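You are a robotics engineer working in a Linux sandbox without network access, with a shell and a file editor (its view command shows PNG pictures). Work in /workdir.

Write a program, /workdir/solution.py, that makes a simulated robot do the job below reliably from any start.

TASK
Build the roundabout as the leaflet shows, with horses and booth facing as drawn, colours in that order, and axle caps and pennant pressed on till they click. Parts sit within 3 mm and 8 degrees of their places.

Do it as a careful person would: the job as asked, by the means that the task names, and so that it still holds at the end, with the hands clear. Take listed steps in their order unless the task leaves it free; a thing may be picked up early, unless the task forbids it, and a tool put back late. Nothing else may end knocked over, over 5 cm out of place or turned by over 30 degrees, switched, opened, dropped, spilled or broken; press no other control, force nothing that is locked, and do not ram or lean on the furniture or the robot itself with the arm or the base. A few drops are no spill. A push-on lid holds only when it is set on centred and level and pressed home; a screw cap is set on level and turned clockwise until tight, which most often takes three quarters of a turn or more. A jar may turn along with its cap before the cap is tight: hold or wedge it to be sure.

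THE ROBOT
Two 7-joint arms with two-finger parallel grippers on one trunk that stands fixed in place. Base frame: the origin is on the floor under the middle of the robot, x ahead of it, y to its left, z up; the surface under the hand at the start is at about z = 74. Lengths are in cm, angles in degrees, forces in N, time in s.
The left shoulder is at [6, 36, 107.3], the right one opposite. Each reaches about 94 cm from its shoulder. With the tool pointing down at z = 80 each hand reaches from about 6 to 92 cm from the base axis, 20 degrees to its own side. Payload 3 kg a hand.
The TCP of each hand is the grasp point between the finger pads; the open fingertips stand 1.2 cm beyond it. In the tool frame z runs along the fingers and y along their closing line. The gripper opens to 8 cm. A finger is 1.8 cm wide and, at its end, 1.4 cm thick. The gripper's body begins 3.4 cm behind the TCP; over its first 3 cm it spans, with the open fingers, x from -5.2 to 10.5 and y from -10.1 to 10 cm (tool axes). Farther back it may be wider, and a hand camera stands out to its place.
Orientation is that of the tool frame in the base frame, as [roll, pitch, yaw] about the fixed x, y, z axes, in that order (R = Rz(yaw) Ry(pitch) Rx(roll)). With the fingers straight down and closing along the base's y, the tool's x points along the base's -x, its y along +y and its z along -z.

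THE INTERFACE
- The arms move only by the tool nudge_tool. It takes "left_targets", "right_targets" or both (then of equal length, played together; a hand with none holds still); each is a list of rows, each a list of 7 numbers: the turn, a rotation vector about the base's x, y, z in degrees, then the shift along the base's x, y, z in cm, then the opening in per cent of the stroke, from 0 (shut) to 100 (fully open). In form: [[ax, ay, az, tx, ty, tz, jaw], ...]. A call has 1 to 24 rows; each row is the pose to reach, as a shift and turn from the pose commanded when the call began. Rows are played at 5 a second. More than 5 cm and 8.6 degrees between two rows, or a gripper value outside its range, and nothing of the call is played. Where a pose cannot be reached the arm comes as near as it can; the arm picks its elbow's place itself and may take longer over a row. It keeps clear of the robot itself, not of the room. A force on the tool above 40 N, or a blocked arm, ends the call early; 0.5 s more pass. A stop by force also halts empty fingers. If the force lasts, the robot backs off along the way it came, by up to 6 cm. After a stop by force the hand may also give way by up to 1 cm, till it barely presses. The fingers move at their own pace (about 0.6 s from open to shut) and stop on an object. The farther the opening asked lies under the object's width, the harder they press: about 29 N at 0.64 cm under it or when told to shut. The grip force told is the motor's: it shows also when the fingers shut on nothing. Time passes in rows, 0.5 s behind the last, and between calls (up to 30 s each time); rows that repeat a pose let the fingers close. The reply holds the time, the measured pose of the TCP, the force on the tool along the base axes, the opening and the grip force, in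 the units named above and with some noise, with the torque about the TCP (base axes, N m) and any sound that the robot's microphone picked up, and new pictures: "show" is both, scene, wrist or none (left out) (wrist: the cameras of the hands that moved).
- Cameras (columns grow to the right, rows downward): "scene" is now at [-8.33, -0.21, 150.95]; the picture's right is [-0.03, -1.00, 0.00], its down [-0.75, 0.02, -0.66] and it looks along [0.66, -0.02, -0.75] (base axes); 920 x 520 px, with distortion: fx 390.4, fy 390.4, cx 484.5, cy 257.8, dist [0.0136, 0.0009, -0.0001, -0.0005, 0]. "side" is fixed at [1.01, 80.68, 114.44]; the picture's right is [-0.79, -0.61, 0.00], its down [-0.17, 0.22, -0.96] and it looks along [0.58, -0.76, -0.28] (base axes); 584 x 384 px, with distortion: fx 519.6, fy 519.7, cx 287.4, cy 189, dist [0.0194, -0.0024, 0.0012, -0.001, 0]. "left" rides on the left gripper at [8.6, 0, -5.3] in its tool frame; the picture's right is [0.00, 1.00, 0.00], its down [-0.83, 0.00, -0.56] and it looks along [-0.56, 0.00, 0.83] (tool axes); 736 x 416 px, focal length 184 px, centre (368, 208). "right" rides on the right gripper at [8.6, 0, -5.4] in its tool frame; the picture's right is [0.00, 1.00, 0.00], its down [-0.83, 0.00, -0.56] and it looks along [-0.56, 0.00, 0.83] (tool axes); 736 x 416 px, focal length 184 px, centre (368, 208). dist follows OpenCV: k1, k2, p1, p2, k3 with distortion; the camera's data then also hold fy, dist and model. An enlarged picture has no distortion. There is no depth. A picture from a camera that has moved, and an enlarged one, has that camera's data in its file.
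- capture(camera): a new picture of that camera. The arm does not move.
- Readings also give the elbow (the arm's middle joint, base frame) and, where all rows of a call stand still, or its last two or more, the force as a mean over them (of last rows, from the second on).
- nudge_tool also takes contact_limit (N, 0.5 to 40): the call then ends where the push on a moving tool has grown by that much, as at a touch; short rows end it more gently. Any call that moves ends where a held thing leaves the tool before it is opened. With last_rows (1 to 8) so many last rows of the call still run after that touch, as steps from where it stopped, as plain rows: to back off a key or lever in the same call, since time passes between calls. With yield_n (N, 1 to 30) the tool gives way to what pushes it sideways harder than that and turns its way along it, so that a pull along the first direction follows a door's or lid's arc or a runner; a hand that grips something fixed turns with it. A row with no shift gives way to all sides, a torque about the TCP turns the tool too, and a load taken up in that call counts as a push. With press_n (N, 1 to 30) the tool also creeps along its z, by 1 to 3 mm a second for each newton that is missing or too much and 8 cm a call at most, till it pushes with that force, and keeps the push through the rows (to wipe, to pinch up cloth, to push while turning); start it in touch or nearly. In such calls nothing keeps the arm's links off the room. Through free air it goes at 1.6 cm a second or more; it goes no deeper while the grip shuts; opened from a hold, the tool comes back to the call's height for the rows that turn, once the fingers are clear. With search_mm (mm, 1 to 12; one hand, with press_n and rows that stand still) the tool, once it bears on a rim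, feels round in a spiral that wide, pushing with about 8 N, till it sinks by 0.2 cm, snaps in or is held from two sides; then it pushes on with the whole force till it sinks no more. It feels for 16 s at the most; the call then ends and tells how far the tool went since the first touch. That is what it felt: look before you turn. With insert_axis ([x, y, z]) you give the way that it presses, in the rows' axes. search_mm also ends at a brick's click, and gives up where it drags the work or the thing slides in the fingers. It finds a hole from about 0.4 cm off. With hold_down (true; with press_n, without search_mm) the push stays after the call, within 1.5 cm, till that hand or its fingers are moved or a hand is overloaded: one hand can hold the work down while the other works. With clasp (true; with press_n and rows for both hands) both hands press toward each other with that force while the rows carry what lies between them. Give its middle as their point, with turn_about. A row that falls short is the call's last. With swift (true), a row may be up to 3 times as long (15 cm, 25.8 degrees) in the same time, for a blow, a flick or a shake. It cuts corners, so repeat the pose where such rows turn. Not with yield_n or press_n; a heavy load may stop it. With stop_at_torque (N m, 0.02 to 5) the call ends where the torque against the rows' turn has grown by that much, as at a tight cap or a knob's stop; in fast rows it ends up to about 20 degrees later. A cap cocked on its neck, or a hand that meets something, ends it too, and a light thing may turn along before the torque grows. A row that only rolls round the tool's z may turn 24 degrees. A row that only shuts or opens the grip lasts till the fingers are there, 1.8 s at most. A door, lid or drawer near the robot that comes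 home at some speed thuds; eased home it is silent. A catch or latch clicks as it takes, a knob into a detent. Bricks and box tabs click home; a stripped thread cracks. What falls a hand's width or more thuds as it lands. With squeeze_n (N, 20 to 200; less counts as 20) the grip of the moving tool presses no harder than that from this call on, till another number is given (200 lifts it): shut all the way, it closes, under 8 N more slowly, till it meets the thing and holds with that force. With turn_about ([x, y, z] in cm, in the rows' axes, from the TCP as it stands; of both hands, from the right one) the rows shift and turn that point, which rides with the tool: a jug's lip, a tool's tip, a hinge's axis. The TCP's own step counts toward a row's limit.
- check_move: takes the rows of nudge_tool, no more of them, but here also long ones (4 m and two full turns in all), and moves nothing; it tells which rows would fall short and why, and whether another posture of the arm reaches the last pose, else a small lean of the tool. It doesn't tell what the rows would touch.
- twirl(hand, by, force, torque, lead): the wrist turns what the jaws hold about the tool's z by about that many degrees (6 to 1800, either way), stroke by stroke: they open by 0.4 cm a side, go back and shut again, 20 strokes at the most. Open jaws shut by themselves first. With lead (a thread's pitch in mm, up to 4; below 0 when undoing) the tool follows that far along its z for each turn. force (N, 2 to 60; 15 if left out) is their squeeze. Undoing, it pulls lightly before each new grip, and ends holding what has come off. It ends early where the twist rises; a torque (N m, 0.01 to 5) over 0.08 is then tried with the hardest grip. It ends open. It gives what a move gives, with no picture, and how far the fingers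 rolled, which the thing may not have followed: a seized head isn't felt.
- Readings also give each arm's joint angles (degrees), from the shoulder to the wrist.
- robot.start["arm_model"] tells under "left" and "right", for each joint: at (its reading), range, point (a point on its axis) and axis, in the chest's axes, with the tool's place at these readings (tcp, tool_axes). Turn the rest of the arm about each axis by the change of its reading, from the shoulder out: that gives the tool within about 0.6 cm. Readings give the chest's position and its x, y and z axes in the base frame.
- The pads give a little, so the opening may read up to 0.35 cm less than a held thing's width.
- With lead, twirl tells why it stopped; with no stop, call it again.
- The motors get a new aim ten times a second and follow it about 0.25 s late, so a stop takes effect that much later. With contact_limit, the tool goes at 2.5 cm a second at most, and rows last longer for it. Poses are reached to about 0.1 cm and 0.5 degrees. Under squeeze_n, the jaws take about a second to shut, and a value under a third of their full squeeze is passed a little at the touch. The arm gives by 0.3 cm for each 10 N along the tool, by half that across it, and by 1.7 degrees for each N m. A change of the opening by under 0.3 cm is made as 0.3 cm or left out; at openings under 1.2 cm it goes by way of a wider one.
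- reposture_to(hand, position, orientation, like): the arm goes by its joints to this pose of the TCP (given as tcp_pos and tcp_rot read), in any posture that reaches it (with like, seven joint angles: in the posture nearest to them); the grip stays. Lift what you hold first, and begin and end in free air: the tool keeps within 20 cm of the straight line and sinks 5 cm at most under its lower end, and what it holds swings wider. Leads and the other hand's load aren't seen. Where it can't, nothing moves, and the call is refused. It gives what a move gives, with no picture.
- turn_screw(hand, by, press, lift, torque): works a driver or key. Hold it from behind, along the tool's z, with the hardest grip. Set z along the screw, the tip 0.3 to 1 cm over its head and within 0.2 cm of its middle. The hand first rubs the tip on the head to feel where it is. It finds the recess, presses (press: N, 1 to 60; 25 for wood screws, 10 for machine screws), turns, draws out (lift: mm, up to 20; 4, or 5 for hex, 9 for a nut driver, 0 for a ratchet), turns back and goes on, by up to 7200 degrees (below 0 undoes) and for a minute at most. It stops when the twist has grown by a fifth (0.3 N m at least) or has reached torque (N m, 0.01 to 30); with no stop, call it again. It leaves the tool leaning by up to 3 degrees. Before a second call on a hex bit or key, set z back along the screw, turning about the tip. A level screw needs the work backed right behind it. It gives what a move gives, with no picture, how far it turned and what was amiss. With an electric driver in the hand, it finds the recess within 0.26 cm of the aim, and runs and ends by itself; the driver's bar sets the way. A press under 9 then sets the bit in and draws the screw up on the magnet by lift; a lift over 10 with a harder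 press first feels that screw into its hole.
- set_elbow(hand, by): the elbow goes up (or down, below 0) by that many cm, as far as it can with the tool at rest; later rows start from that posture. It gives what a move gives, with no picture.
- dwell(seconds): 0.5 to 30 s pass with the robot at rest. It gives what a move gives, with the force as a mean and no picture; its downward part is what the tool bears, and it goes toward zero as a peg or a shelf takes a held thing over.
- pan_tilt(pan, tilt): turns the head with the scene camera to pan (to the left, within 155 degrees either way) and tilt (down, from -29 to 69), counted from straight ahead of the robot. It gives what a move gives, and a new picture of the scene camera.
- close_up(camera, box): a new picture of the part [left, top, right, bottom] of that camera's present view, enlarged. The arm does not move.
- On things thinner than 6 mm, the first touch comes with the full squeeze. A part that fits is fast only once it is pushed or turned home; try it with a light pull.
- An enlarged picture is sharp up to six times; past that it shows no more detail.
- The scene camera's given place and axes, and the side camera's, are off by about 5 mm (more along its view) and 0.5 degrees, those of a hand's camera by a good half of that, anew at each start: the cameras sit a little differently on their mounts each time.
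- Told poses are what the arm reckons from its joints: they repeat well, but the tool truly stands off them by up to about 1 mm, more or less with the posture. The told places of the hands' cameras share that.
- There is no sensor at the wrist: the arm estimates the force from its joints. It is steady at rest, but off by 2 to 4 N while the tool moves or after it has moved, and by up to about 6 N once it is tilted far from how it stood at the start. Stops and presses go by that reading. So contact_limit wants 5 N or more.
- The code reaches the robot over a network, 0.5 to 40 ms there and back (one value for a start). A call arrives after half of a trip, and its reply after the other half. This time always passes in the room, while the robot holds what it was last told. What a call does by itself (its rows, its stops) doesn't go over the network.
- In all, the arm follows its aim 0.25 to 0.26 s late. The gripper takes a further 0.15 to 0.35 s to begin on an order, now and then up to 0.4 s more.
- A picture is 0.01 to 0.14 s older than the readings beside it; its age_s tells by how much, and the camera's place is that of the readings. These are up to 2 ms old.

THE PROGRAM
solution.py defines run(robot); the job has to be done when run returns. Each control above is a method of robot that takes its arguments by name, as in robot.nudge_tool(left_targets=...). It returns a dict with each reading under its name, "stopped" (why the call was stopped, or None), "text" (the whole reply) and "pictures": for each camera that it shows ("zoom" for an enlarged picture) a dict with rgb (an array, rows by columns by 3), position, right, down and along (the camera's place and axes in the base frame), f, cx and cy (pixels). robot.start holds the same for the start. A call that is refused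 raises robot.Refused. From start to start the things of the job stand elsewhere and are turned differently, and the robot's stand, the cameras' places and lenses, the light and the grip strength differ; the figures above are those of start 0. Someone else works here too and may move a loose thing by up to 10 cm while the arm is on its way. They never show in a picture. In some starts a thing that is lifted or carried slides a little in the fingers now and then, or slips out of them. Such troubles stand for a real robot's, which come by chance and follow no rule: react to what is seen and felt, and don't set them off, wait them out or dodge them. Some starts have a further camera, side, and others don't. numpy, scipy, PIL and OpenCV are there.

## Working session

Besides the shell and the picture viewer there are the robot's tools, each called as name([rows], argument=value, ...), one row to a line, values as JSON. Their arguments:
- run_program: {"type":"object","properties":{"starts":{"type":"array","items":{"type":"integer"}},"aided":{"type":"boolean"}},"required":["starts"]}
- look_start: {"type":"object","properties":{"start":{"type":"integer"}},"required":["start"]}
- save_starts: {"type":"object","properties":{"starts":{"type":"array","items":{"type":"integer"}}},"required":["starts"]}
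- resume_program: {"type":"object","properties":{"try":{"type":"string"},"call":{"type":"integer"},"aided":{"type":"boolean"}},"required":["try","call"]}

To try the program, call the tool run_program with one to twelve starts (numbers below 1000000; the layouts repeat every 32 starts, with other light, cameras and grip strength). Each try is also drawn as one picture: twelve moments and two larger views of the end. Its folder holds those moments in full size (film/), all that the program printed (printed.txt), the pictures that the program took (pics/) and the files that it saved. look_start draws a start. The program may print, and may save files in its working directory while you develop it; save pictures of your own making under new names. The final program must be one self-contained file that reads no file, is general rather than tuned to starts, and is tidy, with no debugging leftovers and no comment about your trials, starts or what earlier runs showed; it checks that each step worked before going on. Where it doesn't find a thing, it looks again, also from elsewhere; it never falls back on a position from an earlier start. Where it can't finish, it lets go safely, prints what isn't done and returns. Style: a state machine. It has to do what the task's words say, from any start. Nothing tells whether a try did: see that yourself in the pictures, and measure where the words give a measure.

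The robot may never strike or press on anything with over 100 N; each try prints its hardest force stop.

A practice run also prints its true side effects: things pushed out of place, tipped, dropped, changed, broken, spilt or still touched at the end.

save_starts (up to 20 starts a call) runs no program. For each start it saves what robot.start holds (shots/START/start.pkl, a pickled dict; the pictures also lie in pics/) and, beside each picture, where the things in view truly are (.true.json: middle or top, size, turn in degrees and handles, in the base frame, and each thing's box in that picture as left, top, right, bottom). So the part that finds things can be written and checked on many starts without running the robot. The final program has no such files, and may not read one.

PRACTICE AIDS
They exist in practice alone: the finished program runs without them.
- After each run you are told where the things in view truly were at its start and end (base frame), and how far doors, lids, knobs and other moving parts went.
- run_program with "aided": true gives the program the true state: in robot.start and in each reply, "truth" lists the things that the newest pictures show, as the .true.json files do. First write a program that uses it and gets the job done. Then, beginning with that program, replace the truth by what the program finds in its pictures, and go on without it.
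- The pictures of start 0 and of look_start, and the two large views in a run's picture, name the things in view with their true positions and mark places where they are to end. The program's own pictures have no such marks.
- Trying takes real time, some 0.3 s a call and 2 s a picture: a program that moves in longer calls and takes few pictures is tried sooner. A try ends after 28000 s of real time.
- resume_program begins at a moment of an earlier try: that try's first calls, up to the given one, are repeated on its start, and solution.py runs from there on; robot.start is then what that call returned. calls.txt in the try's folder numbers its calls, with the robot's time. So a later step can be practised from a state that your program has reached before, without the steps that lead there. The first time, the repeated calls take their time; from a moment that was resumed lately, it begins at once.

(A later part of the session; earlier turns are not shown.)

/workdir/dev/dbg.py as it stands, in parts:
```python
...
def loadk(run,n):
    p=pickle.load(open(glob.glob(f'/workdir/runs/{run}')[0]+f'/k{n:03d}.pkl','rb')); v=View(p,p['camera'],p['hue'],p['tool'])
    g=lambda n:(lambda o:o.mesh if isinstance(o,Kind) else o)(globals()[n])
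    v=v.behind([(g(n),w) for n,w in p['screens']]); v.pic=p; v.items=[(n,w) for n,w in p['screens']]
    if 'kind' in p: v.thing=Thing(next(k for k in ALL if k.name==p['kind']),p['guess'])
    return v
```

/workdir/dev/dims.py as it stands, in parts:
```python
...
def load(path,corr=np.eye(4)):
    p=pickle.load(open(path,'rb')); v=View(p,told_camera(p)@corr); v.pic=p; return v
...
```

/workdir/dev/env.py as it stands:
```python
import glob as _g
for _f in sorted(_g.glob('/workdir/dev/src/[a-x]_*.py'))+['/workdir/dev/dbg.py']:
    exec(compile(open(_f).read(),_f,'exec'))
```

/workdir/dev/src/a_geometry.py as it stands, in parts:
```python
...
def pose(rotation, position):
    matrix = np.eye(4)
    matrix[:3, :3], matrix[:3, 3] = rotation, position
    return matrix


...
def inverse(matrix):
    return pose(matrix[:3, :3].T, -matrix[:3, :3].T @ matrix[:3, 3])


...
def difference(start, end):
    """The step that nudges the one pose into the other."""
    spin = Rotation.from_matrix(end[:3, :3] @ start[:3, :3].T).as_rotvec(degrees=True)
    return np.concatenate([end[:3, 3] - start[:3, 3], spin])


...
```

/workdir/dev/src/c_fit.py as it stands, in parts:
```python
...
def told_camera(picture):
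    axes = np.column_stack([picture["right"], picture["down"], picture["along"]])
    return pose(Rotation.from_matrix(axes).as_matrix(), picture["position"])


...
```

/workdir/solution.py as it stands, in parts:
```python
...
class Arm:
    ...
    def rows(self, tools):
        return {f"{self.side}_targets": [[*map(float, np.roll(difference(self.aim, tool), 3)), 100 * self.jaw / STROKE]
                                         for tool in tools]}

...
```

```bash
cd /workdir/dev/src && cat h_plan.py
```

```text
# ---------------------------------------------------------------------------------------------
# The hand's shape, in the tool frame
# ---------------------------------------------------------------------------------------------

PAD_HALF_WIDTH, FINGERTIP = 0.875, 1.2
SIDE = turn(Z, 90) @ FRONT
FINGER = Mesh(prism([(0, -0.55), (1.17, -2.3), (1.17, -3.65), (2.57, -3.65), (2.57, -2.3), (1.45, -0.3),
                     (1.45, FINGERTIP), (0, FINGERTIP)], -PAD_HALF_WIDTH, PAD_HALF_WIDTH, GREY, SIDE))
HAND = [Mesh(prism([(-3.16, -10.5), (3.16, -10.5), (3.16, -9.5), (1.72, -3.65), (-1.72, -3.65), (-3.16, -9.5)],
                   -10.2, 10.2, GREY, FRONT)),
        Mesh(prism(rectangle(1.65, 1.5, at=(-3.65, 0)), -8.1, -4.3, GREY)),
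        Mesh(prism([(3.0, -9.4), (8.4, -7.4), (8.2, -6.6), (2.8, -8.6)], -0.4, 0.4, GREY, FRONT)),
        Mesh(prism(rectangle(1.3, 1.3), -1.3, 1.3, GREY, shift(9.3, 0, -6.4) @ turn(Y, -34)))]
WRIST = Mesh(prism(circle(4.6), -26.0, -10.0, GREY))


def finger_poses(opening):
    return [turn(Z, spin) @ shift(y=opening / 2) for spin in (0, 180)]


@functools.cache
def hand_points(opening, spacing=0.4):
    fingers = [carry(where, FINGER.points(spacing / 2)) for where in finger_poses(opening)]
    return np.concatenate([*fingers, *(mesh.points(spacing) for mesh in HAND), WRIST.points(2.5 * spacing)])


# ---------------------------------------------------------------------------------------------
# Planning: which hand takes a part, how it holds it and where it lets go
# ---------------------------------------------------------------------------------------------

GAP = 0.35                      # between a part and each opened finger
LOWEST_LEAN, HIGHEST_LEAN = -46.0, 31.0
LEANS = (LOWEST_LEAN, -38.0, -29.0, -20.0, -10.0, 0.0, 10.0, 20.0, HIGHEST_LEAN, 37.0)
INSETS = (0.28, 0.4, 0.55, 0.75)    # how far inside the pads' lower edges a part is pinched
STANDS = 16.0                   # the tilt from which a part that is let go settles upright
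DETOUR_COST = 6.0


@dataclass
class Grips:
    """Ways to hold a part: the tool's pose in the part's frame, the part's width and a cost."""
    tools: np.ndarray
    widths: np.ndarray
    costs: np.ndarray

    @classmethod
    def of(cls, triples):
        tools, widths, costs = zip(*triples) if triples else ((), (), ())
        return cls(np.reshape(tools, (-1, 4, 4)), np.array(widths), np.array(costs))

    def __getitem__(self, which):
        return Grips(self.tools[which], self.widths[which], self.costs[which])

    def best(self, count, extra=0.0):
        """The cheapest ones, if any, after some further costs."""
        costs = self.costs + extra
        order = np.argsort(costs)[:count]
        return Grips(self.tools, self.widths, costs)[order[np.isfinite(costs[order])]]


def grips_of(thing):
    found = []
    for point, axis, width, extra in thing.kind.pinches:
        for closing in (thing.pose[:3, :3] @ axis, -thing.pose[:3, :3] @ axis):
            roll = np.degrees(np.arcsin(np.clip(closing[2], -1, 1)))
            if abs(roll) > 30:
                continue
            frame = (inverse(thing.pose) @ shift(*carry(thing.pose, point))
                     @ turn(Z, heading(closing) - 90) @ turn(X, roll))
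            found += [(frame @ hold, width, cost + extra + abs(roll) / 8) for hold, cost in holds()]
    return Grips.of(found)


@functools.cache
def holds():
    """The tool's poses about a pinched point, each with a cost."""
    return [(hand_pose((0, 0, 0), 0, lean)
             @ shift(-np.clip(0.016 * lean, inset - PAD_HALF_WIDTH, PAD_HALF_WIDTH - inset), 0, inset - FINGERTIP),
             ((lean + 12) / 40) ** 2 + 8 * (0.75 - inset) ** 2)
            for lean in LEANS for inset in INSETS]


def lean_of(tool):
    """How far a tool is leant about its closing line."""
    level = unit(np.cross(tool[:3, 1], Z))
    return np.degrees(np.arctan2(tool[:3, 2] @ level, -tool[2, 2]))


def set_down(thing, grip, stance):
    """The tool's pose that lays a part on the floor as near to a stance as the hand can lean, and
    the angle that is left for it to settle by. What is upside down is first laid on its side."""
    wanted = stance @ grip
    lean = np.clip(lean_of(wanted), LOWEST_LEAN, HIGHEST_LEAN)
    tool = hand_pose(wanted[:3, 3], hand_yaw(wanted), lean)
    low = carry(tool @ inverse(grip), thing.kind.mesh.vertices)[:, 2].min()
    halfway = 90 * (tilt(thing.pose) - tilt(stance) > 135)
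    return shift(z=0.04 - low) @ tool, abs(abs(lean_of(wanted) - lean) - halfway)


@dataclass
class Plan:
    arm: Arm
    thing: Thing
    seat: Seat
    grip: np.ndarray        # the tool's pose in the part's frame
    width: float
    target: np.ndarray      # the part's pose when it is let go
    seated: bool            # whether that is on its seat rather than on the table
    cost: float

    @property
    def pick(self):
        return self.thing.pose @ self.grip

    @property
    def place(self):
        return self.target @ self.grip

    def resembles(self, other, degrees=25):
        return self.arm is other.arm and all(
            length(difference(mine, theirs) * (3, 3, 3, 1, 1, 1)) < degrees
            for mine, theirs in ((self.pick, other.pick), (self.place, other.place)))


class Planner:
    """Weighs the ways to move one part to a seat or, with no seat, out of the way."""

    def __init__(self, site, thing, seat):
        self.site, self.thing, self.seat = site, thing, seat
        loose = [other.item for other in site.loose if other is not thing]
        near = np.maximum(relief(loose, 0.4, 0.3), cv2.dilate(site.clutter, disc(0.6 / CELL)))
        self.tight = np.maximum.reduce([near, relief(site.assembly(), 0.2, 0.12),
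                                        np.full(MAP_SHAPE, TABLE_HEIGHT + 0.12, np.float32)])
        self.roomy = cv2.dilate(self.tight, disc(0.4 / CELL))
        self.wide = cv2.dilate(self.tight, disc(1.5 / CELL)) + np.float32(1.0)

    def strain(self, arm, tools):
        """A cost of each pose for an arm; infinite where it can't be taken."""
        kinematics = arm.kinematics
        joints, miss = kinematics.solve(tools)
        room = np.minimum(joints - kinematics.limits[:, 0], kinematics.limits[:, 1] - joints)
        room[:, 3] = np.minimum(room[:, 3], joints[:, 3] - STRAIGHT_ELBOW)
        elbows, wrists = kinematics.forward(joints)[1][:, (3, 5)].transpose(1, 0, 2)
        ring = np.array([(x, y, -5.0) for x, y in circle(7.0, sides=8)])
        links = np.concatenate([elbows[:, None] + 1.3 * ring, (elbows + wrists)[:, None] / 2 + ring,
                                wrists[:, None] + ring], axis=1)
        clear = (self.wide[cells(links)] < links[..., 2]).all(1)
        across = np.maximum(-tools[:, 1, 3] * np.sign(kinematics.shoulder[1]), 0)
        costs = 3 * (np.maximum(1 - room / 30, 0) ** 2).sum(1) + (across / 25) ** 2
        return np.where((miss < 0.3) & (room.min(1) > 5) & clear, costs, np.inf)

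    def weigh(self, arms, tools, widths, fall=0.0, heights=None):
        """For each arm a cost of each pose of the opened hand, and how far each pose has to rise."""
        shape = tools.shape[:-2]
        tools, widths = tools.reshape(-1, 4, 4), np.broadcast_to(widths, shape).ravel()
        keys = np.column_stack([(tools[:, :3].reshape(-1, 12) + 0.00123).round(2), widths])
        _, first, back = np.unique(keys, axis=0, return_index=True, return_inverse=True)
        tools, widths = tools[first], widths[first]
        rises, cramped = np.zeros((2, len(tools)))
        for width in set(widths):
            which, points = np.flatnonzero(widths == width), hand_points(width + 2 * GAP)
            rises[which] = np.maximum(overhang(self.tight if heights is None else heights, tools[which], points), 0)
            which = which[rises[which] <= fall]
            cramped[which] = overhang(self.roomy, tools[which], points) > rises[which] + 0.01
        clear = np.flatnonzero(rises <= fall)
        tools[:, 2, 3] += rises
        costs = {arm: np.full(len(tools), np.inf) for arm in arms}
        for arm in arms if len(clear) else ():
            costs[arm][clear] = self.strain(arm, tools[clear]) + (2 * rises + cramped)[clear]
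        return {arm: cost[back].reshape(shape) for arm, cost in costs.items()}, rises[back].reshape(shape)

    def picks(self, arms):
        """For each arm the grips with which it can take the part where it lies."""
        grips = grips_of(self.thing)
        heights = np.maximum(self.tight, relief([self.thing.item], 0.12, 0.06))
        costs, _ = self.weigh(arms, self.thing.pose @ grips.tools, grips.widths, heights=heights)
        return {arm: grips.best(2000, costs[arm]) for arm in arms}

    def to_seat(self, arm, grips):
        """The plans that bring the part straight to its seat."""
        seat = self.seat
        spins = np.arange(0, 360, seat.kind.period or 15)
        targets = np.array([self.site.where(seat) @ turn(Z, spin) for spin in spins])
        grips = grips[grips.tools[:, 2, 2] < -0.6]
        costs, rises = self.weigh([arm], targets @ grips.tools[:, None], grips.widths[:, None], seat.fall)
        return self.plans(arm, grips, np.broadcast_to(targets, (*rises.shape, 4, 4)), rises, costs[arm], True)

    def settling(self, grips, stance):
        """The best of the grips by which the part can be set down in a stance."""
        angles = np.array([set_down(self.thing, grip, stance)[1] for grip in grips.tools])
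        return grips.best(16, np.where(angles > STANDS, np.inf, angles / 8))

    def to_table(self, arm, grips, stance, onward):
        """The plans that set the part down on a free spot, given the costs onward from each."""
        grips = self.settling(grips, stance)
        if not len(grips.costs) or not len(self.spots):
            return []
        tools = self.spots @ np.array([set_down(self.thing, grip, stance)[0] for grip in grips.tools])[:, None]
        costs, rises = self.weigh([arm], tools, grips.widths[:, None], fall=0.9)
        targets = tools @ np.linalg.inv(grips.tools)[:, None]
        return self.plans(arm, grips, targets, rises, costs[arm] + DETOUR_COST + onward, False)

    def plans(self, arm, grips, targets, rises, costs, seated):
        costs = costs + grips.costs[:, None]
        best = [np.unravel_index(index, costs.shape) for index in np.argsort(costs, axis=None)[:400]]
        return [Plan(arm, self.thing, self.seat, grips.tools[at[0]], grips.widths[at[0]], shift(z=rises[at]) @ targets[at],
                     seated, costs[at]) for at in best if np.isfinite(costs[at])]

    def spots(self):
        """Upright poses on free spots of the table that both arms reach."""
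        free = (self.site.clutter > 0) & (self.tight < TABLE_HEIGHT + 0.2)
        room = cv2.distanceTransform(free.astype(np.uint8), cv2.DIST_L2, 5) * CELL - self.thing.kind.mesh.radius
        grid = np.array(list(itertools.product(np.arange(38.0, 66), np.arange(-30.0, 30))))
        room = np.minimum(room[cells(grid)], 7.0)
        chosen = {np.argmax(room - 0.15 * length(grid - ideal)) for ideal in ((48, -14), (48, 0), (48, 14))}
        return np.array([shift(*grid[index], TABLE_HEIGHT) @ turn(Z, spin)
                         for index in sorted(chosen) if room[index] > 2.0 for spin in range(0, 360, 30)])

    def onward(self, stance, useful):
        """From each free spot, the least cost of taking the part by one of each arm's useful grips."""
        best = np.full(len(self.spots), np.inf)
        for arm, grips in useful.items():
            if len(grips.costs) and len(self.spots):
                costs, _ = self.weigh([arm], self.spots[:, None] @ stance @ grips.tools, grips.widths)
                best = np.minimum(best, (costs[arm] + grips.costs).min(1))
        return best

    def options(self, picks=None):
        """The plans for the grips of each arm, the best first: to the seat, or else onto a free
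        spot and upright, or else onto a free spot as the part lies."""
        kind, upright = self.thing.kind, np.eye(4)
        picks = picks or self.picks(self.site.arms)

        def tabled(stance, useful):
            onward = self.onward(stance, useful) if self.seat else 0.0
            return [plan for arm, grips in picks.items() for plan in self.to_table(arm, grips, stance, onward)]

        plans = [plan for arm, grips in picks.items() if self.seat for plan in self.to_seat(arm, grips)]
        if min((plan.cost for plan in plans), default=np.inf) > DETOUR_COST + 2:
            grips = grips_of(Thing(kind, upright))
            seating = {arm: self.to_seat(arm, grips)[:40] for arm in self.site.arms if self.seat}
            plans += tabled(upright, {arm: Grips.of([(plan.grip, plan.width, plan.cost) for plan in found])
                                      for arm, found in seating.items()})
        if not plans and tilt(self.thing.pose) > STANDS:
            lying = shift(*-self.thing.middle[:2], 0) @ self.thing.pose
            lying = shift(z=-carry(lying, kind.mesh.vertices)[:, 2].min()) @ lying
            plans = tabled(lying, dict.fromkeys(self.site.arms, self.settling(grips_of(self.thing), upright)))
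        return sorted(plans, key=lambda plan: plan.cost)


class Site:
    """What is known to be on the table."""

    def __init__(self, arms, base, clutter):
        self.arms, self.base, self.clutter = arms, base, clutter
        self.loose, self.fitted = [], {}
        self.deck_spin = 0.0

    def where(self, seat):
        return self.base @ turn(Z, self.deck_spin * seat.on_deck) @ seat.pose

    def assembly(self):
        return [(BASE, self.base)] + [thing.item for thing in self.fitted.values()]

    def items(self, but=None):
        """The meshes and poses of all that is known, but for one thing."""
        return [(BASE, self.base)] + [thing.item for thing in (*self.fitted.values(), *self.loose) if thing is not but]

    def wide(self, but=None):
        """The heights that a hand keeps over on its way."""
        heights = np.maximum(relief(self.items(but), 0, 0), np.maximum(self.clutter, TABLE_HEIGHT))
        return cv2.dilate(heights, disc(1.5 / CELL)) + np.float32(1.0)

    def move_base(self, base):
        for thing in self.fitted.values():
            thing.pose = base @ inverse(self.base) @ thing.pose
        self.base = base

    def turn_deck(self, degrees):
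        for seat, thing in self.fitted.items():
            if seat.on_deck or seat.kind is DECK:
                thing.pose = self.base @ turn(Z, degrees) @ inverse(self.base) @ thing.pose
        self.deck_spin += degrees
```

```bash
cd /workdir/dev/src && cat j_job.py
```

```text
# ---------------------------------------------------------------------------------------------
# The job
# ---------------------------------------------------------------------------------------------

class State(Enum):
    SURVEY = auto()
    CALIBRATE = auto()
    REHEARSE = auto()
    CHOOSE = auto()
    SEARCH = auto()
    APPROACH = auto()
    GRASP = auto()
    CARRY = auto()
    LOWER = auto()
    PRESS = auto()
    RELEASE = auto()
    CHECK = auto()
    INSPECT = auto()
    RETREAT = auto()
    DONE = auto()


TOUCH = 5.0             # N
HOVER = 0.5             # between a part and the tip of its pin while it is lined up


def raised(tool, rise):
    return shift(z=rise) @ tool


def route(arm, start, goal, heights, points):
    """The poses on the straight way between two, each as low as the heights allow; or None."""
    way = [start] + arm.steps(start, goal, 2.5)
    levels = np.array([tool[2, 3] for tool in way])
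    needs = levels + overhang(heights, way, points)
    needs = np.maximum(levels, np.max([np.pad(needs, 1, "edge")[k:][:len(way)] for k in range(3)], axis=0))
    needs = np.minimum(np.maximum.accumulate(needs), np.maximum.accumulate(needs[::-1])[::-1])
    return None if needs.max() > 130 else [raised(tool, rise) for tool, rise in zip(way, needs - levels)]


class Job:
    """The state machine: each state is a method that returns the next state."""

    def __init__(self, robot):
        self.robot = robot
        self.arms = [Arm(robot, side) for side in ("left", "right")]
        self.site = self.head = self.head_fix = self.explained = None
        self.seat = self.plan = self.taken = self.held = None
        self.errands = []
        self.tries = collections.Counter()

    def run(self):
        state = State.SURVEY
        while state is not State.DONE:
            state = getattr(self, state.name.lower())()

    def fail(self, reason):
        print("Giving up:", reason)
        return State.RETREAT

    def exhausted(self, what, limit):
        """Counts a try at something for the present seat; tells whether there were too many."""
        self.tries[what, self.seat] += 1
        return self.tries[what, self.seat] > limit

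    # Moving

    def body(self, arm):
        """Points on a hand and on what it holds, in the tool frame."""
        points = hand_points(round(max(arm.jaw, arm.opening), 1), 1.0)
        if self.held and arm is self.plan.arm:
            points = np.concatenate([points, carry(inverse(self.plan.grip), self.held.kind.mesh.points(0.6))])
        return points

    def travel(self, arm, goal):
        """Takes a hand up, over all that is in the way, and down to a pose."""
        heights, points = self.site.wide(self.held), self.body(arm)
        hub = (48, arm.park[1, 3] / 2, 100)
        for stops in ([goal], [pose(arm.tool[:3, :3], hub), pose(goal[:3, :3], hub), goal]):
            legs = [route(arm, start, end, heights, points) for start, end in zip([arm.tool] + stops, stops)]
            if all(legs):
                way = sum(legs, [])
                for stretch in (way[:1], way[1:], [goal]):
                    if length(difference(arm.tool, stretch[-1])) > 0.1 and not arm.move(*stretch):
                        return False
                return True
        return False

    def park(self, arms):
        for arm in arms:
            if length(difference(arm.tool, arm.park)) > 2:
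                self.travel(arm, arm.park)

    # Looking

    def head_view(self):
        self.park(self.arms)
        view = scene_view(self.robot)
        view.camera = view.camera @ self.head_fix
        return view

    def look_at(self, arm, thing, margin):
        """An enlarged view of a thing, in which the fingers and all other things can hide it."""
        view = arm.look(carry(thing.pose, thing.kind.mesh.vertices), margin)
        return view.behind(self.site.items(thing) + arm.fingers)

    def note_found(self, things):
        """Adds loose parts to what is known, so that they no longer count as clutter."""
        self.site.loose += things
        self.explained |= cv2.dilate(silhouette(self.head, [thing.item for thing in things]), disc(8)) > 0
        self.site.clutter = clutter(self.head, self.explained)

    def missing(self):
        """The kinds of the parts that are neither fitted nor known to lie somewhere."""
        wanted = collections.Counter(seat.kind for seat in SEATS if seat not in self.site.fitted)
        return list((wanted - collections.Counter(thing.kind for thing in self.site.loose)).elements())

    # States

    def survey(self):
        """Finds the base with the head camera."""
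        for arm in self.arms:
            arm.move(raised(arm.tool, max(108 - arm.tool[2, 3], 0)), arm.park)
        self.head = scene_view(self.robot)
        base, score = find_base(self.head)
        if score < 0.5:
            return self.fail("the base is not in sight") if self.exhausted("survey", 2) else State.SURVEY
        self.explained = cv2.dilate(silhouette(self.head, [(BASE, base)]), disc(8)) > 0
        self.head_fix = inverse(base) @ self.head.camera
        level = shift(*base[:2, 3], TABLE_HEIGHT + PLATE_HEIGHT) @ turn(Z, heading(base[:, 0]))
        self.site = Site(self.arms, level, clutter(self.head, self.explained))
        return State.CALIBRATE

    def calibrate(self):
        """Finds how the three cameras sit from their views of the base, then finds the parts."""
        site, bases = self.site, []
        middle, plate = carry(site.base, BASE.middle * (1, 1, 0)), carry(site.base, BASE.vertices * (1, 1, 0))
        for arm in self.arms:
            views, bearing = [], arm.kinematics.bearing(middle)
            over = middle + (*polar(-8, bearing), 18 + self.tries["calibrate", None])
            for yaw, lean in ((-75, 0), (0, 18), (75, 0), (0, -18)):
                self.travel(arm, hand_pose(over, bearing + yaw, lean))
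                arm.table_hue = arm.table_hue if views else arm.look().commonest_hue()
                views.append(arm.look(plate, 0.5))
            self.park([arm])
            found = calibrate(views, site.base)
            if not found:
                return self.fail("a hand camera doesn't find the base") if self.exhausted("calibrate", 2) else State.CALIBRATE
            arm.mount = arm.mount @ nudged(np.eye(4), found[0])
            bases.append(found[1])
        spot = np.mean([base[:2, 3] for base in bases], axis=0)
        site.base = shift(*spot, TABLE_HEIGHT + PLATE_HEIGHT) @ turn(Z, heading(sum(bases)[:, 0]))
        for arm, base in zip(self.arms, bases):
            arm.offset = shift(*(site.base - base)[:3, 3])
            arm.tool, arm.aim = arm.offset @ arm.tool, arm.offset @ arm.aim
        told = self.head.camera
        step = align([(BASE, self.head, lambda step: inverse(nudged(told, step)) @ site.base)], [0.5] * 6,
                     (3, 2, 2), difference(told, site.base @ self.head_fix))
        self.head.camera = nudged(told, step)
        self.head_fix = inverse(told) @ self.head.camera
        self.note_found(detect(self.head, self.missing(), TABLE_HEIGHT, site.items()))
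        return State.REHEARSE

    def rehearse(self):
        """Finds the parts that the growing model would shut in, to move them out beforehand."""
        future = copy.copy(self.site)
        future.loose, future.fitted = list(future.loose), dict(future.fitted)
        for seat in SEATS:
            things = [thing for thing in future.loose if thing.kind is seat.kind]
            if things:
                plans = [plan for thing in things for plan in Planner(future, thing, seat).options()[:1]]
                future.loose.remove(min(plans, key=lambda plan: plan.cost).thing if plans else things[0])
                self.errands += [] if plans else things[:1]
            future.fitted[seat] = Thing(seat.kind, future.where(seat))
        return State.CHOOSE

    def choose(self):
        """Picks the next part to move and a plan for it."""
        self.errands = [thing for thing in self.errands if thing in self.site.loose]
        self.seat = next((seat for seat in SEATS if seat not in self.site.fitted), None)
        if not self.seat:
            return State.INSPECT
        if self.exhausted("choose", 16):
            return self.fail(f"the {self.seat.kind.name} would not go on")
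        if self.errands:
            if not self.adopt(Planner(self.site, self.errands[0], None).options()):
                self.errands.pop(0)
            return State.APPROACH if self.plan else State.CHOOSE
        things = [thing for thing in self.site.loose if thing.kind is self.seat.kind]
        if not things:
            return State.SEARCH
        if self.adopt([plan for thing in things for plan in Planner(self.site, thing, self.seat).options()]):
            return State.APPROACH
        if self.exhausted("clear the way", 3):
            return self.fail(f"no hand can take the {self.seat.kind.name}")
        others = [other for other in self.site.loose if other is not things[0]]
        self.errands = sorted(others, key=lambda other: length(other.middle - things[0].middle))[:1]
        return State.CHOOSE

    def adopt(self, plans):
        """Takes the best of the plans that its arm can carry out from where it is."""
        self.plan, refused = None, []
        for plan in sorted(plans, key=lambda plan: plan.cost):
            if len(refused) < 12 and not any(plan.resembles(other) for other in refused):
                poses = [raised(plan.place, 4), plan.place]
                if not self.held:
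                    poses = [raised(plan.pick, 8), plan.pick, raised(plan.pick, 8)] + poses
                self.park([arm for arm in self.arms if arm is not plan.arm])
                if plan.arm.reaches(*poses):
                    self.plan = plan
                    break
                refused.append(plan)
        return self.plan

    def search(self):
        """Looks for the parts whose places are not known."""
        if self.exhausted("search", 4):
            return self.fail(f"the {self.seat.kind.name} is nowhere to be seen")
        view = self.head_view()
        self.note_found(detect(view, self.missing(), TABLE_HEIGHT, self.site.items()))
        return State.CHOOSE

    def approach(self):
        """Hovers over the part and measures where it lies."""
        plan = self.plan
        arm, thing = plan.arm, plan.thing
        arm.jaw = min(plan.width + 3.5, STROKE)
        rise = max(overhang(self.site.wide(), [plan.pick], self.body(arm))[0], 2.0)
        if not self.travel(arm, raised(plan.pick, rise)):
            return State.CHOOSE
        seen = relocate(thing, self.look_at(arm, thing, 1.5), 1.0)
        if seen.score < LIKELY:
            self.site.loose.remove(thing)
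            return State.SEARCH
        thing.pose = seen.pose
        plans = Planner(self.site, thing, plan.seat).options()
        for other in plans:
            other.cost -= 2.0 * (other.arm is arm and plan.resembles(other, 12))
        if not self.adopt(plans):
            return State.CHOOSE
        if self.plan.arm is arm and length(difference(raised(arm.tool, -rise), self.plan.pick) / LOOSELY) < 2:
            return State.GRASP
        return State.CHOOSE if self.exhausted("approach", 10) else State.APPROACH

    def grasp(self):
        """Goes down round the part, shuts the fingers and lifts it."""
        plan = self.plan
        arm, thing = plan.arm, plan.thing
        above = raised(plan.pick, arm.tool[2, 3] - plan.pick[2, 3])
        arm.move(above, jaw=plan.width + 2 * GAP, rest=4)
        arm.move(plan.pick, stride=0.5, contact_limit=TOUCH)
        if arm.tool[2, 3] - plan.pick[2, 3] < 0.2:
            if arm.stopped:
                arm.move(raised(arm.tool, 0.08))
            arm.grip(0)
        if arm.jaw or not -0.45 < arm.opening - plan.width < 0.25:
            arm.grip(plan.width + 2 * GAP)
            arm.move(above)
            return State.CHOOSE
        self.held, self.taken = thing, inverse(thing.pose) @ arm.tool
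        arm.move(above, stride=1.5)
        return State.CARRY

    def still_held(self):
        """Measures how the part sits in the fingers; tells whether it is there."""
        plan, thing = self.plan, self.held
        arm = plan.arm
        if arm.opening < 0.4 * plan.width:
            return False
        thing.pose = arm.tool @ inverse(self.taken)
        view = self.look_at(arm, thing, 0.8)
        seen = refit(thing, view)
        if seen.score > LIKELY:
            thing.pose, plan.grip = seen.pose, inverse(seen.pose) @ view.tool
        return True

    def lost(self):
        """The part has left the fingers: it has to be found again."""
        print(f"The {self.held.kind.name} slipped out of the fingers.")
        self.site.loose.remove(self.held)
        self.held = None
        return State.SEARCH

    def carry(self):
        """Brings the part over its place and lines it up."""
        plan = self.plan
        arm, seat = plan.arm, plan.seat
        if not self.still_held():
            return self.lost()
        if plan.seated:
            rise = self.site.base[2, 3] + seat.entry + HOVER - plan.target[2, 3]
        else:
            rise = 1.5
        self.travel(arm, raised(plan.place, rise))
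        for _ in range(3):
            if not self.still_held():
                return self.lost()
            if plan.seated:
                self.measure_seat()
            step = difference(arm.tool, raised(plan.place, rise))
            arm.move(raised(plan.place, rise), rest=2)
            if length(step / LOOSELY) < 0.15:
                break
        return State.LOWER

    def measure_seat(self):
        """Finds the base or the deck with the hand camera, and moves the plan's target along."""
        plan, site = self.plan, self.site
        before = site.where(plan.seat)
        deck = site.fitted[DECK_SEAT] if plan.seat.on_deck else None
        mesh, where = deck.item if deck else (BASE, site.base)
        view = plan.arm.look([before[:3, 3], plan.thing.middle], 5.0)
        view = view.behind([item for item in site.items() if item[0] is not mesh] + plan.arm.fingers)
        step = difference(where, refine(mesh, where, [view], (0.1, 0.1, 0.01, 0, 0, 3.0 if deck else 0.5), 0.2))
        site.move_base(nudged(site.base, step * (1, 1, 0, 0, 0, not deck)))
        site.turn_deck(step[5] if deck else 0.0)
        plan.target = site.where(plan.seat) @ inverse(before) @ plan.target

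    def lower(self):
        """Lowers the part until it is in its place or meets something."""
        plan = self.plan
        arm, seat = plan.arm, plan.seat
        above = arm.aim
        if not plan.seated:
            arm.move(plan.place, stride=0.25, contact_limit=TOUCH)
            return State.RELEASE
        threaded = min(above[2, 3] - plan.place[2, 3], HOVER + 0.8)
        arm.move(raised(plan.place, above[2, 3] - plan.place[2, 3] - threaded), stride=0.15, contact_limit=TOUCH)
        if seat.pressed:
            return State.PRESS
        if above[2, 3] - arm.tool[2, 3] < threaded - 0.25:
            arm.move(above)
            return self.fail("blocked") if self.exhausted("lower", 3) else State.CARRY
        for _ in range(4):
            if arm.aim[2, 3] - plan.place[2, 3] > 0.1:
                arm.move(raised(arm.aim, plan.place[2, 3] - arm.aim[2, 3]), stride=0.45, contact_limit=TOUCH + 1)
        return State.RELEASE

    def press(self):
        """Pushes a cap or the pennant home."""
        arm = self.plan.arm
        arm.move(arm.aim, rest=12, press_n=20, insert_axis=[0, 0, -1])
        return State.RELEASE

    def release(self):
        """Lets go and rises."""
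        plan = self.plan
        arm = plan.arm
        if arm.stopped:
            arm.move(raised(arm.tool, 0.05))
        self.held.pose = arm.tool @ inverse(plan.grip)
        arm.grip(arm.opening + 2 * GAP + 0.1)
        self.held = None
        rise = overhang(self.site.wide(), [arm.tool], self.body(arm))[0]
        arm.move(raised(arm.tool, max(rise, 2.0)), stride=1.0)
        arm.grip(min(plan.width + 3.5, STROKE))
        return State.CHECK

    def check(self):
        """Sees where the part has come to rest."""
        plan, site = self.plan, self.site
        thing = plan.thing
        if thing in self.errands:
            self.errands.remove(thing)
        if plan.seated:
            thing.pose = raised(thing.pose, site.where(plan.seat)[2, 3] - thing.pose[2, 3])
        elif tilt(thing.pose) < STANDS + 5:
            thing.pose = shift(*thing.pose[:2, 3], TABLE_HEIGHT) @ turn(Z, heading(thing.pose[:, 0]))
        seen = relocate(thing, self.look_at(plan.arm, thing, 1.5), 1.0)
        thing.pose = seen.pose
        if seen.score < LIKELY or plan.seated:
            site.loose.remove(thing)
        if plan.seated:
            site.fitted[plan.seat] = thing
            if plan.seat is DECK_SEAT:
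                site.deck_spin = wrapped(heading((inverse(site.base) @ thing.pose)[:, 0]), 60)
        return State.CHOOSE

    def inspect(self):
        """Looks the finished model over."""
        return State.RETREAT

    def retreat(self):
        """Lets go of anything held, parks both hands and tells what is left undone."""
        if self.site:
            self.park(self.arms)
        undone = [seat.kind.name for seat in SEATS if not self.site or seat not in self.site.fitted]
        print("Not fitted: " + ", ".join(undone) if undone else "The roundabout is built.")
        return State.DONE


LOOSELY = np.array([1, 1, 1, 10, 10, 10.0])
DECK_SEAT = next(seat for seat in SEATS if seat.kind is DECK)


def relocate(thing, view, reach):
    """The thing as a closer view shows it, within a reach (cm) of where it was believed to be."""
    kind = thing.kind
    about = shift(*thing.middle)
    angles = [0, -20, 20, 180] if kind.period == 360 or tilt(thing.pose) > 20 else [0]
    return settle(kind, [about @ turn(Z, angle) @ inverse(about) @ thing.pose for angle in angles], view, reach)


def refit(thing, view):
    """A held thing as a view shows it."""
    mesh = thing.kind.mesh
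    where = refine(mesh, thing.pose, [view], (0.12, 0.12, 0.06, 2, 2, 3 * bool(thing.kind.period)), 0.12)
    return Thing(thing.kind, where, likeness(mesh, where, view))


def run(robot):
    Job(robot).run()
```

```bash
cd /workdir/runs && ls | tail -5 && tail -62 015_start3/log.txt | cut -c1-220
```

```text
011_start7
012_start0
013_start3
014_start3
015_start3
[79] grasp->CARRY open 1.68 F [0.3 1.1 1.2] off  (0.0s)
   #10 refit thrust collar 0.87 moved [ 0.   -0.04  0.08  0.46 -0.25 -0.  ] at [ 44.51 -11.29  76.04] yaw 0.4 tilt 0.6
   #11 refit thrust collar 0.83 moved [-0.02 -0.01  0.11 -0.16  0.62 -0.  ] at [64.67  7.84 89.52] yaw 135.0 tilt 0.2
   #12 seat [-0.03  0.02 -0.    0.    0.   -0.04] 0.92
[88] lower->RELEASE open 1.68 F [-0.3  1.3 -0.4] off [0.07 0.01 0.02] (0.0s)
   #13 relocate thrust collar 0.90 moved [-0.08 -0.03 -0.    0.    0.   -0.01] at [64.67  7.9  76.  ] yaw 135.0 tilt 0.1
[96] choose->APPROACH large gear left seat c2.0 w1.8 pick [54.54 22.27 76.1 ] y111 l-46 place [64.8   8.13 79.02] y60 l-46 (1.0s)
   #14 relocate large gear 0.83 moved [-0.03  0.07  0.    0.    0.    0.1 ] at [54.6  22.12 74.  ] yaw 20.7 tilt 0.0
[100] approach->GRASP large gear left seat c-0.0 w1.8 pick [54.52 22.34 76.1 ] y111 l-46 place [64.8   8.13 79.02] y60 l-46 (1.1s)
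[104] grasp->CARRY open 1.74 F [0.7 0.6 0. ] off  (0.0s)
   #15 refit large gear 0.78 moved [-0.08 -0.03 -0.05 -0.07  0.16  0.26] at [54.53 22.08 75.92] yaw 21.0 tilt 0.2
   #16 refit large gear 0.73 moved [ 0.05 -0.02 -0.01  0.24  0.07  0.09] at [64.53  7.84 89.53] yaw -30.2 tilt 0.1
   #17 seat [-0.01  0.   -0.    0.    0.    0.06] 0.85
   call 111: stopped in row 8 (left hand): the force on the tool changed by as much {} [([64.68, 8.09, 90.72], [4.4, -0.4, -0.5])]
[112] lower->CARRY open 1.74 F [ 0.2 -0.4  0.3] off [-0.13 -0.02 12.59] (0.0s)
   #18 refit large gear 0.72 moved [ 0.06 -0.03 -0.02  0.32  0.09  0.23] at [64.37  7.85 89.51] yaw -30.1 tilt 0.3
   #19 refit large gear 0.73 moved [ 0.07 -0.03 -0.02  0.26  0.05  0.21] at [64.47  7.84 89.53] yaw -30.0 tilt 0.3
   #20 seat [ 0.02 -0.   -0.    0.    0.    0.04] 0.86
   call 120: stopped in row 8 (left hand): the force on the tool changed by as much {} [([64.7, 8.09, 90.73], [4.4, -0.3, 0.3])]
[121] lower->CARRY open 1.74 F [ 0.3 -0.5  0.2] off [-0.1  -0.06 12.65] (0.0s)
   #21 refit large gear 0.72 moved [ 0.04 -0.04 -0.04  0.25  0.05  0.16] at [64.41  7.79 89.54] yaw -30.5 tilt 0.1
   #22 refit large gear 0.72 moved [ 0.04 -0.03 -0.01  0.25  0.1   0.16] at [64.46  7.86 89.48] yaw -30.0 tilt 0.1
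   #23 seat [-0.   -0.02 -0.    0.    0.    0.  ] 0.87
[131] lower->RELEASE open 1.74 F [3.3 1.  2. ] off [ 0.09  0.03 -0.02] (0.0s)
   #24 relocate large gear 0.73 moved [-0.13 -0.03  0.    0.   -0.   -0.25] at [64.65  7.91 76.8 ] yaw -30.2 tilt 0.1
[136] choose->APPROACH idler gear left seat c1.1 w1.3 pick [53.04  1.64 75.6 ] y-59 l0 place [64.69  2.41 78.4 ] y-75 l0 (0.4s)
   #25 relocate idler gear 0.21 moved [ 1.65 -0.55 -0.    0.    0.   -0.97] at [54.68  1.09 74.  ] yaw 15.3 tilt 0.0
[139] approach->SEARCH  (0.2s)
   #26 detect 1/1 [('idler gear', 0.87, [44.4, 3.5], 0)]
[149] search->CHOOSE  (1.4s)
[150] choose->APPROACH idler gear left seat c1.1 w1.3 pick [44.39  3.47 75.6 ] y-61 l0 place [64.69  2.41 78.4 ] y-75 l0 (0.4s)
   #27 relocate idler gear 0.81 moved [-0.13  0.03  0.    0.    0.   -2.54] at [44.26  3.49 74.  ] yaw 11.6 tilt 0.0
[154] approach->GRASP idler gear left seat c-0.9 w1.3 pick [44.26  3.49 75.6 ] y-63 l0 place [64.69  2.41 78.4 ] y-75 l0 (0.7s)
[158] grasp->CARRY open 1.2 F [0.  0.9 0.3] off  (0.0s)
   #28 refit idler gear 0.71 moved [-0.1  -0.07 -0.01 -1.2  -0.77  0.6 ] at [44.21  3.44 76.  ] yaw 12.7 tilt 1.3
   #29 refit idler gear 0.77 moved [-0.12 -0.02 -0.02 -0.1   0.03  1.11] at [64.86  2.34 79.31] yaw 0.5 tilt 1.1
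   #30 seat [-0.05  0.05 -0.    0.    0.   -0.06] 0.87
   #31 refit idler gear 0.77 moved [-0.09 -0.01 -0.02 -0.14  0.03  1.25] at [64.84  2.33 79.36] yaw 0.1 tilt 0.1
   #32 seat [ 0.01 -0.    0.    0.    0.    0.03] 0.87
   call 168: stopped in row 7 (left hand): the force on the tool changed by as much {} [([64.88, 2.24, 80.39], [0.0, -0.7, 1.6])]
[169] lower->CARRY open 1.2 F [1.3 0.3 0. ] off [0.01 0.03 2.51] (0.0s)
   #33 refit idler gear 0.76 moved [-0.11 -0.01 -0.03 -0.05  0.    1.28] at [64.82  2.35 79.31] yaw 0.1 tilt 0.2
   #34 refit idler gear 0.77 moved [-0.09 -0.01 -0.03 -0.01 -0.    1.21] at [64.8   2.33 79.31] yaw -0.5 tilt 0.2
   #35 seat [ 0.04 -0.01 -0.    0.    0.    0.05] 0.86
   call 177: stopped in row 7 (left hand): the force on the tool changed by as much {} [([64.94, 2.19, 80.38], [-0.5, 0.6, 0.6])]
[178] lower->CARRY open 1.2 F [ 0.5  0.1 -1. ] off [0.02 0.   2.5 ] (0.0s)
   #36 refit idler gear 0.73 moved [-0.08 -0.04 -0.02 -0.02 -1.39 -0.21] at [64.9   2.26 79.3 ] yaw -1.5 tilt 1.5
   #37 refit idler gear 0.78 moved [-0.09 -0.03  0.01 -0.07 -0.23  1.39] at [64.77  2.35 79.28] yaw 1.5 tilt 1.3
   #38 seat [-0.   -0.02  0.    0.    0.   -0.03] 0.85
   #39 refit idler gear 0.77 moved [-0.11 -0.02 -0.   -0.01  0.12  1.15] at [64.89  2.29 79.32] yaw -0.2 tilt 0.6
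   #40 seat [-0.02  0.02 -0.    0.    0.   -0.01] 0.87
   call 189: stopped in row 7 (left hand): the force on the tool changed by as much {} [([64.88, 2.2, 80.38], [-0.5, 0.3, 1.3])]
[190] lower->CARRY open 1.2 F [ 0.3  0.2 -0.1] off [-0.01 -0.01  2.5 ] (0.0s)
   #41 refit idler gear 0.77 moved [-0.09 -0.04  0.01 -0.07  0.05  1.17] at [64.84  2.26 79.34] yaw 0.3 tilt 0.1
   #42 refit idler gear 0.77 moved [-0.1  -0.04 -0.    0.05 -0.41  0.21] at [64.83  2.35 79.29] yaw -1.1 tilt 0.6
   #43 seat [ 0.01 -0.01  0.    0.    0.   -0.02] 0.87
   #44 refit idler gear 0.76 moved [-0.1  -0.04  0.01 -0.09 -0.56  0.43] at [64.84  2.3  79.34] yaw 0.1 tilt 0.5
   #45 seat [ 0.   -0.01  0.    0.    0.    0.04] 0.86
   call 201: stopped in row 6 (left hand): the force on the tool changed by as much {} [([64.9, 2.24, 80.39], [0.6, -0.2, 0.2])]
[202] lower->RETREAT open 1.2 F [ 0.9  0.3 -1. ] off [-0.01  0.01  2.45] (0.0s)
[206] retreat->DONE  (0.1s)
elbow-wall 15.310000000000002 cpu 39.11515018
```

```bash
cd /workdir/runs/015_start3 && ls | head -20; ls pics | tail -8; tail -22 calls.txt | cut -c1-260; cat pics/$(ls pics | grep json | tail -1)
```

```text
calls.txt
film
film.png
k001.pkl
k002.pkl
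k003.pkl
k004.pkl
k005.pkl
k006.pkl
k007.pkl
k008.pkl
k009.pkl
k010.pkl
k011.pkl
k012.pkl
k013.pkl
k014.pkl
k015.pkl
k016.pkl
k017.pkl
223_zoom.json
223_zoom.png
224_zoom.json
224_zoom.png
226_zoom.json
226_zoom.png
227_zoom.json
227_zoom.png
185 255.2 s nudge_tool
186 255.2 s close_up
187 255.4 s close_up
188 256.7 s nudge_tool
189 258.6 s nudge_tool
190 259.5 s nudge_tool
191 259.6 s close_up
192 260.6 s nudge_tool
193 261.6 s nudge_tool
194 262.5 s nudge_tool
195 262.5 s close_up
196 262.6 s close_up
197 264.0 s nudge_tool
198 264.0 s close_up
199 264.1 s close_up
200 265.5 s nudge_tool
201 267.1 s nudge_tool
202 268.1 s nudge_tool
203 269.1 s nudge_tool
204 274.4 s nudge_tool
205 275.3 s nudge_tool
206 276.3 s nudge_tool
{"position": [62.72, 10.47, 86.32], "right": [0.9683, 0.2497, -0.0046], "down": [0.2081, -0.7966, 0.5675], "along": [0.138, -0.5505, -0.8234], "f": 396.1, "cx": 360.5, "cy": 107.8, "age_s": 0.079}
```

```bash
cd /workdir/dev && cat > t22.py <<'E'
from env import *
for n in (28,29,31,42,44):
    v=loadk('015*',n); p=v.pic
    print(n,'tool',p['tool'][:3,3],'guess',p['guess'][:3,3],'found',p['found'][:3,3],'in tool',(inverse(p['tool'])@p['guess'])[:3,3],(inverse(p['tool'])@p['found'])[:3,3],'mount',(inverse(p['tool'])@p['camera'])[:3,3])
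    print([ (n,(inverse(p['tool'])@w)[:3,3]) for n,w in v.items if n=='FINGER'])
E
python t22.py
```

```text
28 tool [44.449  3.383 77.61 ] guess [44.31   3.502 76.012] found [44.209  3.435 76.003] in tool [ 0.169 -0.064  1.598] [ 0.155 -0.184  1.608] mount [ 8.785 -0.252 -5.944]
[('FINGER', array([0.168, 0.486, 0.017])), ('FINGER', array([ 0.169, -0.714,  0.017]))]
29 tool [65.093  2.172 80.927] guess [64.984  2.354 79.332] found [64.864  2.335 79.312] in tool [ 0.17  -0.066  1.599] [ 0.181 -0.188  1.619] mount [ 8.785 -0.252 -5.944]
[('FINGER', array([0.172, 0.486, 0.018])), ('FINGER', array([ 0.171, -0.714,  0.016]))]
31 tool [65.057  2.185 80.973] guess [64.93   2.337 79.382] found [64.843  2.33  79.362] in tool [ 0.175 -0.1    1.591] [ 0.189 -0.186  1.61 ] mount [ 8.785 -0.252 -5.944]
[('FINGER', array([0.177, 0.451, 0.01 ])), ('FINGER', array([ 0.176, -0.749,  0.009]))]
42 tool [65.039  2.217 80.903] guess [64.928  2.392 79.292] found [64.83   2.352 79.289] in tool [ 0.209 -0.075  1.609] [ 0.193 -0.179  1.611] mount [ 8.785 -0.252 -5.944]
[('FINGER', array([0.209, 0.477, 0.028])), ('FINGER', array([ 0.209, -0.723,  0.027]))]
44 tool [65.052  2.184 80.958] guess [64.934  2.342 79.322] found [64.836  2.299 79.336] in tool [ 0.193 -0.069  1.636] [ 0.177 -0.174  1.622] mount [ 8.785 -0.252 -5.944]
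[('FINGER', array([0.193, 0.484, 0.055])), ('FINGER', array([ 0.193, -0.716,  0.053]))]
```

```bash
cd /workdir/runs/015_start3 && ls pics | head -8; cat pics/000_left.json; echo; cd /workdir/dev; cat > t23.py <<'E'
from env import *
for s in (0,3,4):
    st=pickle.load(open(f'/workdir/shots/{s}/start.pkl','rb'))
    for side in('left','right'):
        T=pose(Rotation.from_euler("xyz", st[f"{side}_tcp_rot"], degrees=True).as_matrix(),st[f'{side}_tcp_pos'])
        M=inverse(T)@told_camera(st['pictures'][side]); print(s,side,M[:3,3],M[:3,0],M[:3,2], st[f"{side}_tcp_rot"])
for n in (28,29,31,42,44):
    v=loadk('015*',n); p=v.pic
    F=[w for n,w in v.items if n=='FINGER']; T=F[0].copy(); T[:3,3]=(F[0][:3,3]+F[1][:3,3])/2
    print(n,difference(np.eye(4),inverse(p['tool'])@T))
E
python t23.py; ls /workdir/runs/*/ | grep -v pkl | head -0; grep -n "tool" /workdir/dev/x_collect.py | head
```

```text
000_left.json
000_left.png
000_right.json
000_right.png
000_scene.json
000_scene.png
000_side.json
000_side.png
{"position": [42.59, 16.26, 112.43], "right": [0.001, 1.0, -0.0008], "down": [0.827, -0.0004, 0.5622], "along": [0.5622, -0.0012, -0.827], "f": 183.7, "cx": 368.0, "cy": 208.0, "age_s": 0.101}
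0 left [ 8.44 -0.03 -5.35] [ 0.001  1.    -0.   ] [-0.563  0.001  0.826] [180.0, 0.0, 180.0]
0 right [ 8.63  -0.025 -5.39 ] [0. 1. 0.] [-0.563 -0.     0.826] [180.0, 0.0, -179.9]
3 left [ 8.65 -0.18 -5.41] [-0.001  1.     0.001] [-0.562 -0.001  0.827] [-180.0, 0.0, 180.0]
3 right [ 8.62   0.005 -5.39 ] [-0.001  1.     0.001] [-0.562 -0.002  0.827] [180.0, 0.0, -179.9]
4 left [ 8.73  0.09 -5.43] [-0.001  1.     0.001] [-0.562 -0.002  0.827] [-180.0, 0.0, 180.0]
4 right [ 8.6  -0.01 -5.34] [-0.001  1.     0.001] [-0.562 -0.001  0.827] [180.0, 0.0, 180.0]
28 [ 0.168 -0.114  0.017  0.01   0.082  0.054]
29 [ 0.171 -0.114  0.017  0.082  0.024 -0.018]
31 [ 0.176 -0.149  0.009  0.028  0.026 -0.033]
42 [ 0.209 -0.123  0.027  0.055  0.053  0.006]
44 [ 0.193 -0.116  0.054  0.08   0.069  0.018]
4:    d=dict(rgb=v.rgb,f=v.focal,cx=v.centre[0]+.5,cy=v.centre[1]+.5,camera=v.camera,tool=v.tool)
```

```bash
cd /workdir/dev; cat > x_probe.py <<'E'

def run(robot):
    np.set_printoptions(precision=3,suppress=True,linewidth=200)
    def T(r,side): return pose(Rotation.from_euler("xyz", r[f"{side}_tcp_rot"], degrees=True).as_matrix(),r[f'{side}_tcp_pos'])
    def M(r,side,name): return difference(np.eye(4),inverse(T(r,side))@told_camera(r['pictures'][name]))
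    for side in('left','right'):
        print(side,'start',M(robot.start,side,side))
        print('capture',M(robot.capture(camera=side),side,side))
        print('zoom',M(robot.close_up(camera=side,box=[200,100,500,270]),side,'zoom'))
        for rows in([[0,0,8*k,0,0,k,100] for k in range(1,9)],[[0,4*k,0,0,0,0,50] for k in range(1,6)]):
            r=robot.nudge_tool(**{side+'_targets':rows+rows[-1:]},show='wrist'); print('move',M(r,side,side))
            print('capture',M(robot.capture(camera=side),side,side))
            print('zoom',M(robot.close_up(camera=side,box=[200,100,500,270]),side,'zoom'))
E
cat src/a_*.py src/b_*.py src/c_*.py x_probe.py > ../solution.py
```

```text
(no output)
```

run_program(starts=[3], aided=true)

```text
start 3: the program crashed; ended at 0 s after 1 calls; force stops 0; side effects: none; picture: runs/016_start3/film.png
truly, at the start (base frame, cm): thrust collar middle [44.5, -11.1, 74.4], turned -14.0 degrees; large gear middle [54.6, 22.3, 75.2], turned 141.0 degrees; idler gear middle [53.0, 1.7, 74.5], turned -167.0 degrees; red crank wheel middle [44.9, -1.1, 75.5], turned 178.0 degrees; pay booth middle [64.6, -11.4, 76.1], turned -164.0 degrees; roundabout deck middle [71.0, 24.9, 75.0], turned 9.0 degrees; red horse middle [65.6, -16.9, 75.9], turned 12.0 degrees; teal horse middle [71.8, -17.2, 75.9], turned -23.0 degrees; yellow horse middle [76.3, 2.6, 75.9], turned 130.0 degrees; red horse middle [50.6, -18.5, 75.9], turned -89.0 degrees; teal horse middle [49.6, 9.6, 75.9], turned 29.0 degrees; yellow horse middle [61.0, -28.5, 75.9], turned 15.0 degrees; purple striped drum middle [75.5, -4.9, 75.1], turned 148.0 degrees; red striped drum middle [68.8, -28.9, 75.1], turned 51.0 degrees; striped canopy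 middle [79.4, -37.0, 75.3], turned -82.0 degrees; axle cap middle [56.1, -30.6, 74.5], turned 76.0 degrees
truly, at the end (base frame, cm): thrust collar middle [44.5, -11.1, 74.4], turned -14.0 degrees; large gear middle [54.6, 22.3, 75.2], turned 141.0 degrees; idler gear middle [53.0, 1.7, 74.5], turned -167.0 degrees; red crank wheel middle [44.9, -1.1, 75.5], turned 178.0 degrees; pay booth middle [64.6, -11.4, 76.1], turned -164.0 degrees; roundabout deck middle [71.0, 24.9, 75.0], turned 9.0 degrees; red horse middle [65.6, -16.9, 75.9], turned 12.0 degrees; teal horse middle [71.8, -17.2, 75.9], turned -23.0 degrees; yellow horse middle [76.3, 2.6, 75.9], turned 130.0 degrees; red horse middle [50.6, -18.5, 75.9], turned -89.0 degrees; teal horse middle [49.6, 9.6, 75.9], turned 29.0 degrees; yellow horse middle [61.0, -28.5, 75.9], turned 15.0 degrees; purple striped drum middle [75.5, -4.9, 75.1], turned 148.0 degrees; red striped drum middle [68.8, -28.9, 75.1], turned 51.0 degrees; striped canopy middle [79.4, -37.0, 75.3], turned -82.0 degrees; axle cap middle [56.1, -30.6, 74.5], turned 76.0 degrees
left start [  8.65   -0.18   -5.41  -26.749 -26.845  87.116]
Traceback (most recent call last):
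  File "solution.py", line 681, in run
    print('capture',M(robot.capture(camera=side),side,side))
                    ~^^^^^^^^^^^^^^^^^^^^^^^^^^^^^^^^^^^^^^
  File "solution.py", line 678, in M
    def M(r,side,name): return difference(np.eye(4),inverse(T(r,side))@told_camera(r['pictures'][name]))
                                                            ~^^^^^^^^
  File "solution.py", line 677, in T
    def T(r,side): return pose(Rotation.from_euler("xyz", r[f"{side}_tcp_rot"], degrees=True).as_matrix(),r[f'{side}_tcp_pos'])
                                                          ~^^^^^^^^^^^^^^^^^^^
KeyError: 'left_tcp_rot'
```

```bash
cd /workdir/dev; cat > x_probe.py <<'E'

def run(robot):
    np.set_printoptions(precision=3,suppress=True,linewidth=200)
    def T(r,side): return pose(Rotation.from_euler("xyz", r[f"{side}_tcp_rot"], degrees=True).as_matrix(),r[f'{side}_tcp_pos'])
    def M(r,p,side,name): return (inverse(T(r,side))@told_camera(p['pictures'][name]))[:3,3]
    for side in('left','right'):
        r=robot.start
        print(side,M(r,r,side,side),M(r,robot.capture(camera=side),side,side),M(r,robot.close_up(camera=side,box=[200,100,500,270]),side,'zoom'))
        for rows in([[0,0,8*k,0,0,k,100] for k in range(1,9)],[[0,4*k,0,0,0,0,50] for k in range(1,6)]):
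            r=robot.nudge_tool(**{side+'_targets':rows+rows[-1:]},show='wrist')
            print(M(r,r,side,side),M(r,robot.capture(camera=side),side,side),M(r,robot.close_up(camera=side,box=[200,100,500,270]),side,'zoom'))
E
cat src/a_*.py src/b_*.py src/c_*.py x_probe.py > ../solution.py
```

```text
(no output)
```

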